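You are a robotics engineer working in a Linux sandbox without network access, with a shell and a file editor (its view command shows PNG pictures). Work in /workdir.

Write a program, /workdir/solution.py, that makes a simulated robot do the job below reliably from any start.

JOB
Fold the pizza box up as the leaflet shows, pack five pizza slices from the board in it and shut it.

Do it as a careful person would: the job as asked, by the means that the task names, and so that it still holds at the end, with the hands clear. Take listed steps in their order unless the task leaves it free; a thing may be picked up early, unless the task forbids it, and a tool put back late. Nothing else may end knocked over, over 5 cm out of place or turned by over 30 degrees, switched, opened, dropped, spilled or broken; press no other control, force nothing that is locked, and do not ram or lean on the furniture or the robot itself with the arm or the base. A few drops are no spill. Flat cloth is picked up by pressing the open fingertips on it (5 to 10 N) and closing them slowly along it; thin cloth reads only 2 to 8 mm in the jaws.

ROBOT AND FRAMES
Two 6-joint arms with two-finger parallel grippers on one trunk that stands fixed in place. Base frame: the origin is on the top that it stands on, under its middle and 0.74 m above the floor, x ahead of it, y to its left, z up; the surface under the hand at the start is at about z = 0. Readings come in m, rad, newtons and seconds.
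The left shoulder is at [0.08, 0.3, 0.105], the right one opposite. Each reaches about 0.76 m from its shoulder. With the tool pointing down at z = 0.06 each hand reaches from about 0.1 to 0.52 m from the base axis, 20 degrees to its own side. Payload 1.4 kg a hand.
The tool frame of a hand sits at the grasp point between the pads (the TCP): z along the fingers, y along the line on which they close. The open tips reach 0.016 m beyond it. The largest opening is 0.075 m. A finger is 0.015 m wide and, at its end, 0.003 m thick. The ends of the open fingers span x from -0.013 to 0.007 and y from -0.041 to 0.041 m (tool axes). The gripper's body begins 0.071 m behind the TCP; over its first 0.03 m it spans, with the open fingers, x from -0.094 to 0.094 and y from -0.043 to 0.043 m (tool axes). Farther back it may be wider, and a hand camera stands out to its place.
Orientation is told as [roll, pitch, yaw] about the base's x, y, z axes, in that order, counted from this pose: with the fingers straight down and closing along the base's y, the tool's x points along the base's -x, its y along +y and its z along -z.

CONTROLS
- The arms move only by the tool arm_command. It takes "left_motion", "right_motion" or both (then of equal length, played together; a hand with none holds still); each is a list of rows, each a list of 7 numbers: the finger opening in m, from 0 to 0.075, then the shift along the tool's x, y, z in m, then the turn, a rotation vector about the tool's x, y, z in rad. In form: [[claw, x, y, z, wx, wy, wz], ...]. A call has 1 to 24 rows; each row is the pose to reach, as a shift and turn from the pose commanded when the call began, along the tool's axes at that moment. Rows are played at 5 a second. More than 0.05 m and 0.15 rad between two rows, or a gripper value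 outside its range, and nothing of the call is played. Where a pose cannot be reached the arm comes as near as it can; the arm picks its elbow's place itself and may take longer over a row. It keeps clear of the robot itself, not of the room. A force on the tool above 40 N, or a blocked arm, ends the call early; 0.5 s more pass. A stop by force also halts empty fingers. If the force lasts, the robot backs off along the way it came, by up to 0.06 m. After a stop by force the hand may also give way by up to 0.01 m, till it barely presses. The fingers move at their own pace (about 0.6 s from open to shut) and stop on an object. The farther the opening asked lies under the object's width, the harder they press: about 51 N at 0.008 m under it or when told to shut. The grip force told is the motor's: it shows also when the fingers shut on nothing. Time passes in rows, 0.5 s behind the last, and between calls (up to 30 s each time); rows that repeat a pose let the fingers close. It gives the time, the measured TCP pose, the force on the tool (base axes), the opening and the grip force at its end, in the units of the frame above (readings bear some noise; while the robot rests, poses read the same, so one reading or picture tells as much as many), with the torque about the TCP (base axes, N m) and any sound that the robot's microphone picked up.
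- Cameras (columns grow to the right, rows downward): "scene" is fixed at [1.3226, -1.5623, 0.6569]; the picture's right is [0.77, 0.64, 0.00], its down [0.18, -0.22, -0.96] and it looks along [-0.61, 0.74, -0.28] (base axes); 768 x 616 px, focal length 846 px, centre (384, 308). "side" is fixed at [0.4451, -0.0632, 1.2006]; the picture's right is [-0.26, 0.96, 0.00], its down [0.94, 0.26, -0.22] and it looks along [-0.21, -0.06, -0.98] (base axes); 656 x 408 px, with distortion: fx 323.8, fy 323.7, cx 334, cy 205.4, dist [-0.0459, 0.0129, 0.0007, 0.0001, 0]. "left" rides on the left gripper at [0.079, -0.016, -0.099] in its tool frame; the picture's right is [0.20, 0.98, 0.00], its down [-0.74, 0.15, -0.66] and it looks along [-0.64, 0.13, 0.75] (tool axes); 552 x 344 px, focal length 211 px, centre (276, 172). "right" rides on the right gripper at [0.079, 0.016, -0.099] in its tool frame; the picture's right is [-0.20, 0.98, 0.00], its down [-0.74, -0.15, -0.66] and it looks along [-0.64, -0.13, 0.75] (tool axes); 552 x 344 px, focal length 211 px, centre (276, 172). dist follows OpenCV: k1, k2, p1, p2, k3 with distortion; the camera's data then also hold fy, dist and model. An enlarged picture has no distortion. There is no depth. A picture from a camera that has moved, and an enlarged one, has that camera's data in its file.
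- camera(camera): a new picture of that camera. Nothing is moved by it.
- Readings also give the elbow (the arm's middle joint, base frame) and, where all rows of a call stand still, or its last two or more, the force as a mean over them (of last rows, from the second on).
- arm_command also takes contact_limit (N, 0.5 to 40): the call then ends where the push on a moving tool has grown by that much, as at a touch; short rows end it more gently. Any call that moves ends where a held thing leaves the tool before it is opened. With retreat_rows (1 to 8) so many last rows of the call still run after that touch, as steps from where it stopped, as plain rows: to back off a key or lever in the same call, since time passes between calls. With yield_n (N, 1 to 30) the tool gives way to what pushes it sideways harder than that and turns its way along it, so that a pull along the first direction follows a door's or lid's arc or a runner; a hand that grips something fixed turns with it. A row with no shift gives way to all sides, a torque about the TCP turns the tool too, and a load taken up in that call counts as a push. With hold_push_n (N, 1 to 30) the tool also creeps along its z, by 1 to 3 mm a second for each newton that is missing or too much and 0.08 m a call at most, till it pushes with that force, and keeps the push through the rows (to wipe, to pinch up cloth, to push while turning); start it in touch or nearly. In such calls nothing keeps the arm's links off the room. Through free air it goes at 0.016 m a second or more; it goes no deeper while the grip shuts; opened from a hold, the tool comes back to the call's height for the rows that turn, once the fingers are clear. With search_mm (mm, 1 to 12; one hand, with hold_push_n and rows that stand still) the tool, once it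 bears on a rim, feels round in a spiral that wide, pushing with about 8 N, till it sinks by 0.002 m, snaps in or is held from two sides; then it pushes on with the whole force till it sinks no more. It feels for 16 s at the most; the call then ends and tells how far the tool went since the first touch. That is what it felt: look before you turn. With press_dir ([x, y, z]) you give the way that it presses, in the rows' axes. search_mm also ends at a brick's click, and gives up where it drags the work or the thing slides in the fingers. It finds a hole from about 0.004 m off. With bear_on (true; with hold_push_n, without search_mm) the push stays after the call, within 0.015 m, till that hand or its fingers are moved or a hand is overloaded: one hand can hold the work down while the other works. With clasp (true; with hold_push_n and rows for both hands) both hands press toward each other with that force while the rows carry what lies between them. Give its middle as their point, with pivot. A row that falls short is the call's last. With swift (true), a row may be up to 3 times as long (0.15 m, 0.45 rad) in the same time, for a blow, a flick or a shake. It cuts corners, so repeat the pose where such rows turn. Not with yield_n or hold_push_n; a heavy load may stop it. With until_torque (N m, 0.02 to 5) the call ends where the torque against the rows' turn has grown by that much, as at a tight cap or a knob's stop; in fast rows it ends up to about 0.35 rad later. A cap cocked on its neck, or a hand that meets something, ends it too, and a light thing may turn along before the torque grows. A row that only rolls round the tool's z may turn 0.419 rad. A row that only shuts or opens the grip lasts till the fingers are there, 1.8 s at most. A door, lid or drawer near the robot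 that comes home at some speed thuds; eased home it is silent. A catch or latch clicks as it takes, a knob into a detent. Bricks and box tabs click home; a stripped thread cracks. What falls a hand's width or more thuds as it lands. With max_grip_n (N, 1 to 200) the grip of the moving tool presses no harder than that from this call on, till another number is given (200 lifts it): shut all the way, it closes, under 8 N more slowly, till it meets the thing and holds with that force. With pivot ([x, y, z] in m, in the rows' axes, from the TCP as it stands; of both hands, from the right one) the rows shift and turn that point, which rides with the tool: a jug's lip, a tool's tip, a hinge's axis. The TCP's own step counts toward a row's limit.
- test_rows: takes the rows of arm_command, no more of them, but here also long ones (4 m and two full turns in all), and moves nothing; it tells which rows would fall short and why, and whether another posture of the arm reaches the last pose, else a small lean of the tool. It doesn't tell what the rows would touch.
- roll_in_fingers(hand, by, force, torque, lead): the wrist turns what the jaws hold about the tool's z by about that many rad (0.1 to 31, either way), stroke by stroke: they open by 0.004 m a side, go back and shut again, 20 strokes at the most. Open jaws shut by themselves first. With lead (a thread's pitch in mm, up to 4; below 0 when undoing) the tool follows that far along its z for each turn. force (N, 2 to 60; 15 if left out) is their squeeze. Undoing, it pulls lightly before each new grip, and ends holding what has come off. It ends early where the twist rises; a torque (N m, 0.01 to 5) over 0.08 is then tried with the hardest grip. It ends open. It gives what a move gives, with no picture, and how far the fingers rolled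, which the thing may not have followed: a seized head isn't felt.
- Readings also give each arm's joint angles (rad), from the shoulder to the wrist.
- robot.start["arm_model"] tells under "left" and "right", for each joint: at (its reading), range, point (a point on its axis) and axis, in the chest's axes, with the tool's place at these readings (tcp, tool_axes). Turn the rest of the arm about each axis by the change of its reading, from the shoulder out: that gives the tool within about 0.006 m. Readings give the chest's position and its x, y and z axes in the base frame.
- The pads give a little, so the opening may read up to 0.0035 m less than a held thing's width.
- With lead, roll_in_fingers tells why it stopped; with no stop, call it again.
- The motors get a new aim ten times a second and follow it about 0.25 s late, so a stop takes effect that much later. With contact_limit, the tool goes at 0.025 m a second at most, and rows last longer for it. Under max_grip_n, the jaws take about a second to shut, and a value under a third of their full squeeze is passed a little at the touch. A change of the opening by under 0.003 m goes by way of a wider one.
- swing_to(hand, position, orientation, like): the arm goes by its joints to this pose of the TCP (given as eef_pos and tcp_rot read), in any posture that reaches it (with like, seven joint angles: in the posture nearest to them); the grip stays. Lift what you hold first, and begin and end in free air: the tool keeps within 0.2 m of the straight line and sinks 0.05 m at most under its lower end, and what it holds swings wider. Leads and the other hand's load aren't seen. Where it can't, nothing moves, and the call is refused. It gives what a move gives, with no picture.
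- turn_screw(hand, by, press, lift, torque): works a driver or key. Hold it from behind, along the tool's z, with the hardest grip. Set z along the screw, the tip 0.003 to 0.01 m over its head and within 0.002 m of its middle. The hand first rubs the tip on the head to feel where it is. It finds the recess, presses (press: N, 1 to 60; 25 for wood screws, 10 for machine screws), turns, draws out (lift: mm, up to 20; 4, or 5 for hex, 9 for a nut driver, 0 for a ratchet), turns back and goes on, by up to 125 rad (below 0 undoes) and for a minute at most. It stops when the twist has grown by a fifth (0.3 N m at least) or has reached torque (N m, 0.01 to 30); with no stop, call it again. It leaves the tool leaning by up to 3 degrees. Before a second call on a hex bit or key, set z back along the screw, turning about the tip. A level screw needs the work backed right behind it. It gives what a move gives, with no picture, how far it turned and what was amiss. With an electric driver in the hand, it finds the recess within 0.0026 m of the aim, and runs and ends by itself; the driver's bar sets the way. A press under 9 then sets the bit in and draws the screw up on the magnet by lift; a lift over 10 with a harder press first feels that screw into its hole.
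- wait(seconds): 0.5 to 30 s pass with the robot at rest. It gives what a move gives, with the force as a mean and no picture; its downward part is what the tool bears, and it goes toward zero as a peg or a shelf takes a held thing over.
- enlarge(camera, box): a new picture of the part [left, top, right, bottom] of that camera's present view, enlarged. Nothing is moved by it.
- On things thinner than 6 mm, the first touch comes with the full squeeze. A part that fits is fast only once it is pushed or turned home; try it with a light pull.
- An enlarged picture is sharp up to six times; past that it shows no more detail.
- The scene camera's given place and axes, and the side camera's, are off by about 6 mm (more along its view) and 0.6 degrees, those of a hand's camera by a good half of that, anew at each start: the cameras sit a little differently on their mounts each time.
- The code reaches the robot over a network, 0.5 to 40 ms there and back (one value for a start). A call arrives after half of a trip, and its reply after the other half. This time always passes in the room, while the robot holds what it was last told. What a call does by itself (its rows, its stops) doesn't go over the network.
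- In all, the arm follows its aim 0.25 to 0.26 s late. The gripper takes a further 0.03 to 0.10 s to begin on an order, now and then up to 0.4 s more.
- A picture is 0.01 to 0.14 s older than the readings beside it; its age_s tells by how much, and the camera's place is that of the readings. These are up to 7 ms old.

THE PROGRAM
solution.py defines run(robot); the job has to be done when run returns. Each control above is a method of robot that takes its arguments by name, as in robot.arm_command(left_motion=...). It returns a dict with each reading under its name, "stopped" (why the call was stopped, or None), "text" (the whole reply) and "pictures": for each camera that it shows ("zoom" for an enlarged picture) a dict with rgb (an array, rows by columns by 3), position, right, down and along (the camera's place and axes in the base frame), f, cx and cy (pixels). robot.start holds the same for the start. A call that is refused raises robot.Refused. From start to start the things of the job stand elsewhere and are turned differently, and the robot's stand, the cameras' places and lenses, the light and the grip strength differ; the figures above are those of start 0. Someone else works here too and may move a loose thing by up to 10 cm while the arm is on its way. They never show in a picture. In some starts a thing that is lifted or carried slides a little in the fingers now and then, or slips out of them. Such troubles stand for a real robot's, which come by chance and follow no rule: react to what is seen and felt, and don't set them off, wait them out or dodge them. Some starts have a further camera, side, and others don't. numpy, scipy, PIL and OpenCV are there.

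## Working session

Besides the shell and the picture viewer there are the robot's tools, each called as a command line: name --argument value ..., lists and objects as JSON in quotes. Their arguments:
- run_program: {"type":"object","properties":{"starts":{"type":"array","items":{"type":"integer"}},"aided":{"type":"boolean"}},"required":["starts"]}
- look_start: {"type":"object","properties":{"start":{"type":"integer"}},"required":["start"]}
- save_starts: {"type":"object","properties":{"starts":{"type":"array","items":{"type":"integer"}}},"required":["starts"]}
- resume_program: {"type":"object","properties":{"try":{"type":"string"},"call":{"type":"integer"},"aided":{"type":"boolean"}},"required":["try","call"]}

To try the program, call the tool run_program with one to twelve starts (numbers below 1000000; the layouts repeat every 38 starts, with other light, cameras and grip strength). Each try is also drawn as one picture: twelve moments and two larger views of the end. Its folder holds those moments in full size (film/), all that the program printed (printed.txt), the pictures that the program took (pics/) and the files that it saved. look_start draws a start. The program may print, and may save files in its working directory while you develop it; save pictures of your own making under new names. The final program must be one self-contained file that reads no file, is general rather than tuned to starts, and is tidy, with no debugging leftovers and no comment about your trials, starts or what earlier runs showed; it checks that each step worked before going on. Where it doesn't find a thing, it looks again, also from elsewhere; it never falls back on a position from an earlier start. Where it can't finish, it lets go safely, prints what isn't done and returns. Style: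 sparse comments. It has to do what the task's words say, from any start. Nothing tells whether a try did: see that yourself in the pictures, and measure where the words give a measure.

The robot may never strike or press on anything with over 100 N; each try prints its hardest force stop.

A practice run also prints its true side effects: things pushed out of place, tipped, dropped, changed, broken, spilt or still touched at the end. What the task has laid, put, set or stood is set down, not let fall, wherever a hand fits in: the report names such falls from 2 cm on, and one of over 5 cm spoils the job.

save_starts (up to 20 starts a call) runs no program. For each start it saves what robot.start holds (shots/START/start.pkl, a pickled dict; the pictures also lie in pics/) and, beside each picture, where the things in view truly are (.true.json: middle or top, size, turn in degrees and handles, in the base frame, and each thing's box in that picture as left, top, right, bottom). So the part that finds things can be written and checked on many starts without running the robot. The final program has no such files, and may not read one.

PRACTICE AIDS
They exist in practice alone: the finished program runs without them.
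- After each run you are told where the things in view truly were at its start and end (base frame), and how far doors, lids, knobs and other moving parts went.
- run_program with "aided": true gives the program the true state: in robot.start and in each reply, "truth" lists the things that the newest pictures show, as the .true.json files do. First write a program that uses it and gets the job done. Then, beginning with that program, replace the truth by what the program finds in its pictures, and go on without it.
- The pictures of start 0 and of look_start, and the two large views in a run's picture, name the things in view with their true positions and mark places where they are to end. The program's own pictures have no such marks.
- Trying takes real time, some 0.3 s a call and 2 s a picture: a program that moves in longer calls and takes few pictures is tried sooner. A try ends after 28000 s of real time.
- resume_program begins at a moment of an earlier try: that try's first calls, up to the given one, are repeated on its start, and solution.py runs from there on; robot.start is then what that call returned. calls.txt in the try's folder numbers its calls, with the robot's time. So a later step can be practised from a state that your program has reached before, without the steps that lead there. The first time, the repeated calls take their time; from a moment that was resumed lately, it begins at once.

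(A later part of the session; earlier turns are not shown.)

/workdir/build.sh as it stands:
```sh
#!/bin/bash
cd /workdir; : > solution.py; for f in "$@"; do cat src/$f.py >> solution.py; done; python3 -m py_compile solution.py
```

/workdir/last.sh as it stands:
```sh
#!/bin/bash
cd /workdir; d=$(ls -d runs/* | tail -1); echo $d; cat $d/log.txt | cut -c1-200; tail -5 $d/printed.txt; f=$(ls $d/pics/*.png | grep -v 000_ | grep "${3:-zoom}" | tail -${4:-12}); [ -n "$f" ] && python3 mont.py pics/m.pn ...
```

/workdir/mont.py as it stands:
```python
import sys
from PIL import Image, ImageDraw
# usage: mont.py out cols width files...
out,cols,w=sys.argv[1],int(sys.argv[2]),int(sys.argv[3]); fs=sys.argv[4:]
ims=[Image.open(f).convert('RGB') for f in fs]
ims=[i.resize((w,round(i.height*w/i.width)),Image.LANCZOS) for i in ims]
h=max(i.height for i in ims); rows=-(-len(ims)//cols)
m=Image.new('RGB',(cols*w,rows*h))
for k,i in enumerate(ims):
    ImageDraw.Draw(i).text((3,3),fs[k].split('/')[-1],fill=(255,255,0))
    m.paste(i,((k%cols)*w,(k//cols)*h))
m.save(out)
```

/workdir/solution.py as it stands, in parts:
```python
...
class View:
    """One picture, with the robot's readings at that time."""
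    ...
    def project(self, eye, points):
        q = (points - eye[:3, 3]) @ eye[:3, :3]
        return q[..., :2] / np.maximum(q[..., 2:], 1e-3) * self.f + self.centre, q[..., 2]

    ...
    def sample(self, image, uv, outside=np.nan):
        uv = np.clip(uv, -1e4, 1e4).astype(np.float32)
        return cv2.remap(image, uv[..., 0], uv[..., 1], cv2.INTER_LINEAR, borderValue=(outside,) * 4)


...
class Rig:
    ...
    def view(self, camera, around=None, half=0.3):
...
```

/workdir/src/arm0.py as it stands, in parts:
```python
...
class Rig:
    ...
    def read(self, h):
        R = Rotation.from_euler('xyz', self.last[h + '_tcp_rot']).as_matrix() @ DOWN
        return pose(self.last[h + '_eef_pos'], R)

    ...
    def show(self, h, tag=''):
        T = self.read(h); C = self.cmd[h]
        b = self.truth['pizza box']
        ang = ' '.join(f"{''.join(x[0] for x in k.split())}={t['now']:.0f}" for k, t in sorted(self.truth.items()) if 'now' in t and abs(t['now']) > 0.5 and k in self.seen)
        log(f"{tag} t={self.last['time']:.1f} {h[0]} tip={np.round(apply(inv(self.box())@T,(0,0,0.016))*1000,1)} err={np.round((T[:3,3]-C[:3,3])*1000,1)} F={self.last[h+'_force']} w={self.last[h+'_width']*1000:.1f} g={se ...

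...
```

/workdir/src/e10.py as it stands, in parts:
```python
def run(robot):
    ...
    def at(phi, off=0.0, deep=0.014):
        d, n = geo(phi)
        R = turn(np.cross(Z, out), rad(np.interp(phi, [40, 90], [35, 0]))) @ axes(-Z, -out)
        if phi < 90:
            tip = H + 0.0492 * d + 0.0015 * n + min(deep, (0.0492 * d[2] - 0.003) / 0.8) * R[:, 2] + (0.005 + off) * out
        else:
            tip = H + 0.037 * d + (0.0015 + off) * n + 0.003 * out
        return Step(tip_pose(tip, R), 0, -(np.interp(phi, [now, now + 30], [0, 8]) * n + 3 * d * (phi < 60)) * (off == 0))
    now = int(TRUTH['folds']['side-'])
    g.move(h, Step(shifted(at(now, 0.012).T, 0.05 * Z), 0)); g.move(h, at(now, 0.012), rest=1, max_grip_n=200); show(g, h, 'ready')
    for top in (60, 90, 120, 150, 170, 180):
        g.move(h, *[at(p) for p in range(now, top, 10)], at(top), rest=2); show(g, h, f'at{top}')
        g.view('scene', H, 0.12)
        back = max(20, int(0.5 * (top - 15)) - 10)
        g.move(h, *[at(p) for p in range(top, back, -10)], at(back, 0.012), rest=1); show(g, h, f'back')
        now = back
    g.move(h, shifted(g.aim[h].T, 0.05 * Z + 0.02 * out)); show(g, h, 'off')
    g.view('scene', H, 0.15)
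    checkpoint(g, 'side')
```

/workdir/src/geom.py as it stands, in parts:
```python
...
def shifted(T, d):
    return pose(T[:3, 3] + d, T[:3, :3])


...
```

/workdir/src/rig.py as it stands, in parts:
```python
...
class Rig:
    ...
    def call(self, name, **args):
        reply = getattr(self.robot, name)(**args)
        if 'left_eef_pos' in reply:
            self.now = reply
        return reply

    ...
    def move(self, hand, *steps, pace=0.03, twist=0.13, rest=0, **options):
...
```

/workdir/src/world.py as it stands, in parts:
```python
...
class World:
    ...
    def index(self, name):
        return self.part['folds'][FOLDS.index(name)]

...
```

```bash
cd /workdir; ./last.sh 4 350 | sed 's/box=.* t0//'
```

```text
runs/018_start1
fit 0.65 [ 302.6 -128.9    1. ]
touch r tips=[   2.8 -113.3    1.6][   2.4 -182.1   -1.5] rerr=[-0.5 -0.4 -0.4] F=[1.0, 1.4, 5.5] g=0  
shut r tips=[   2.6 -119.8    0.6][   2.5 -177.2   -1.1] rerr=[-1.3 -0.3 -0.1] F=[-0.6, -3.5, 18.4] g=18  side-=1
roll r tips=[   2.5 -117.    -0.2][   3.1 -147.3   29.2] rerr=[0.8 0.5 0.8] F=[-2.2, -6.5, 15.6] g=0  side-=18
off r tips=[   1.3 -117.4   71. ][  -0.5 -190.9   86.5] rerr=[-1.8 -0.4 -1.3] F=[-0.5, 0.0, -1.5] g=0  side-=18
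fit 0.52 [ 301.8 -127.8    1.3]
hold l tips=[24.  77.2 -4.2][-40.   38.4  -3.6] rerr=[2.  1.9 0. ] F=[-2.7, 0.6, 26.2] g=0  side-=18
ready r tips=[  -1.3 -183.5    4.6] rerr=[-0.6  0.4 -0.1] F=[-0.1, -0.2, 1.2] g=37  side-=18
at60 r tips=[  -3.6 -132.4   40.6] rerr=[ 6.   1.2 -1. ] F=[0.2, -3.0, -1.9] g=38  side-=88
back r tips=[  -1.7 -178.2    8.2] rerr=[ 0.9  0.5 -0.7] F=[-1.7, 0.9, 1.0] g=38  side-=44
at90 r tips=[   0.9 -106.4   40.1] rerr=[ 6.7  0.3 -0.5] F=[-2.4, -3.4, -0.1] g=37  side-=121
back r tips=[  -0.7 -176.9   12.8] rerr=[ 0.7  0.4 -0.6] F=[0.9, 0.5, -0.4] g=38  side-=63
at120 r tips=[  4.9 -89.9  34.7] rerr=[ 6.1 -0.8 -0.9] F=[-1.1, 0.3, 1.2] g=37  side-=70
back r tips=[  -0.4 -169.3   25.6] rerr=[ 0.8  0.2 -0.7] F=[-2.0, 2.4, 1.8] g=37  side-=29
at150 r tips=[  6.7 -82.1  19.4] rerr=[ 4.5 -1.2 -0.4] F=[0.2, -0.3, 0.6] g=37  side-=51
back r tips=[   0.  -163.2   30.9] rerr=[ 0.7  0.1 -0.5] F=[-2.3, 2.2, 0.5] g=37  side-=39
at170 r tips=[  6.2 -85.8   6.4] rerr=[ 2.  -1.1  0. ] F=[0.7, 0.4, 0.9] g=37  side-=51
back r tips=[   1.4 -158.8   31.7] rerr=[-0.  -0.2 -0.9] F=[-2.0, 2.1, 1.2] g=38  side-=44
at180 r tips=[  4.6 -89.4   1.1] rerr=[ 1.1 -1.   0.3] F=[-0.3, 0.1, 6.8] g=37  side-=51
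back r tips=[   2.6 -157.    34.4] rerr=[-0.4 -0.7 -0.7] F=[-0.8, 0.3, 1.8] g=37  side-=47
off r tips=[   6.2 -176.6   82.1] rerr=[-0.3 -1.5 -0.6] F=[-1.2, 0.5, -1.6] g=37  side-=51
== checkpoint side at call 68
```

View /workdir/pics/m.png

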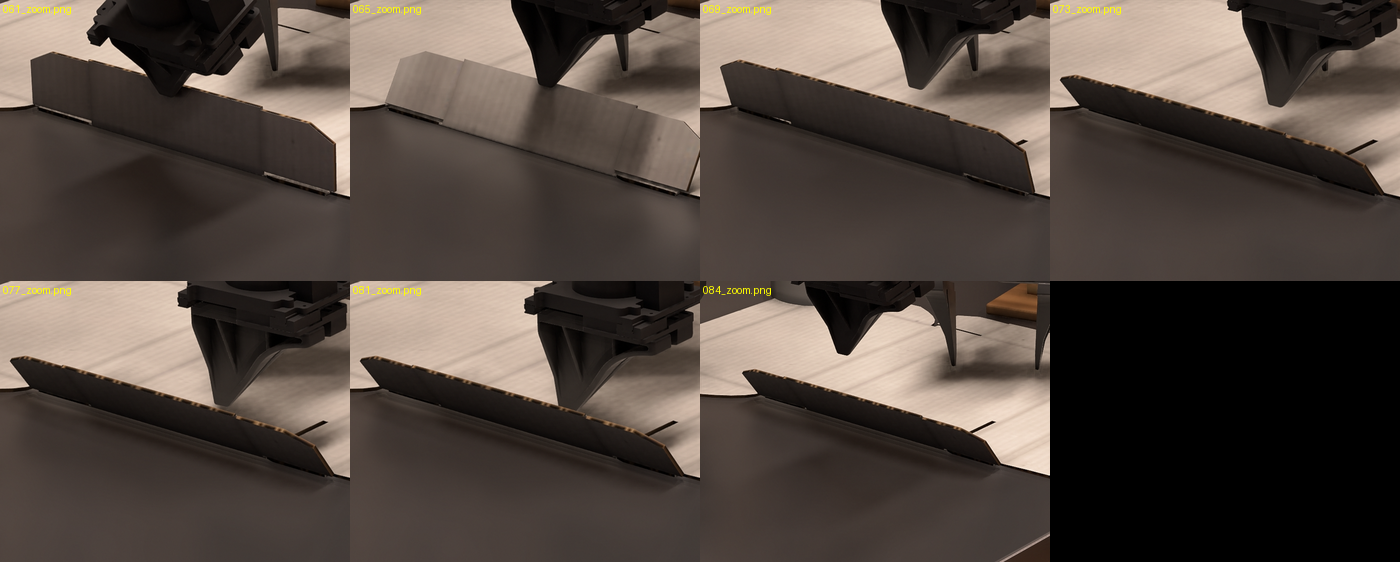

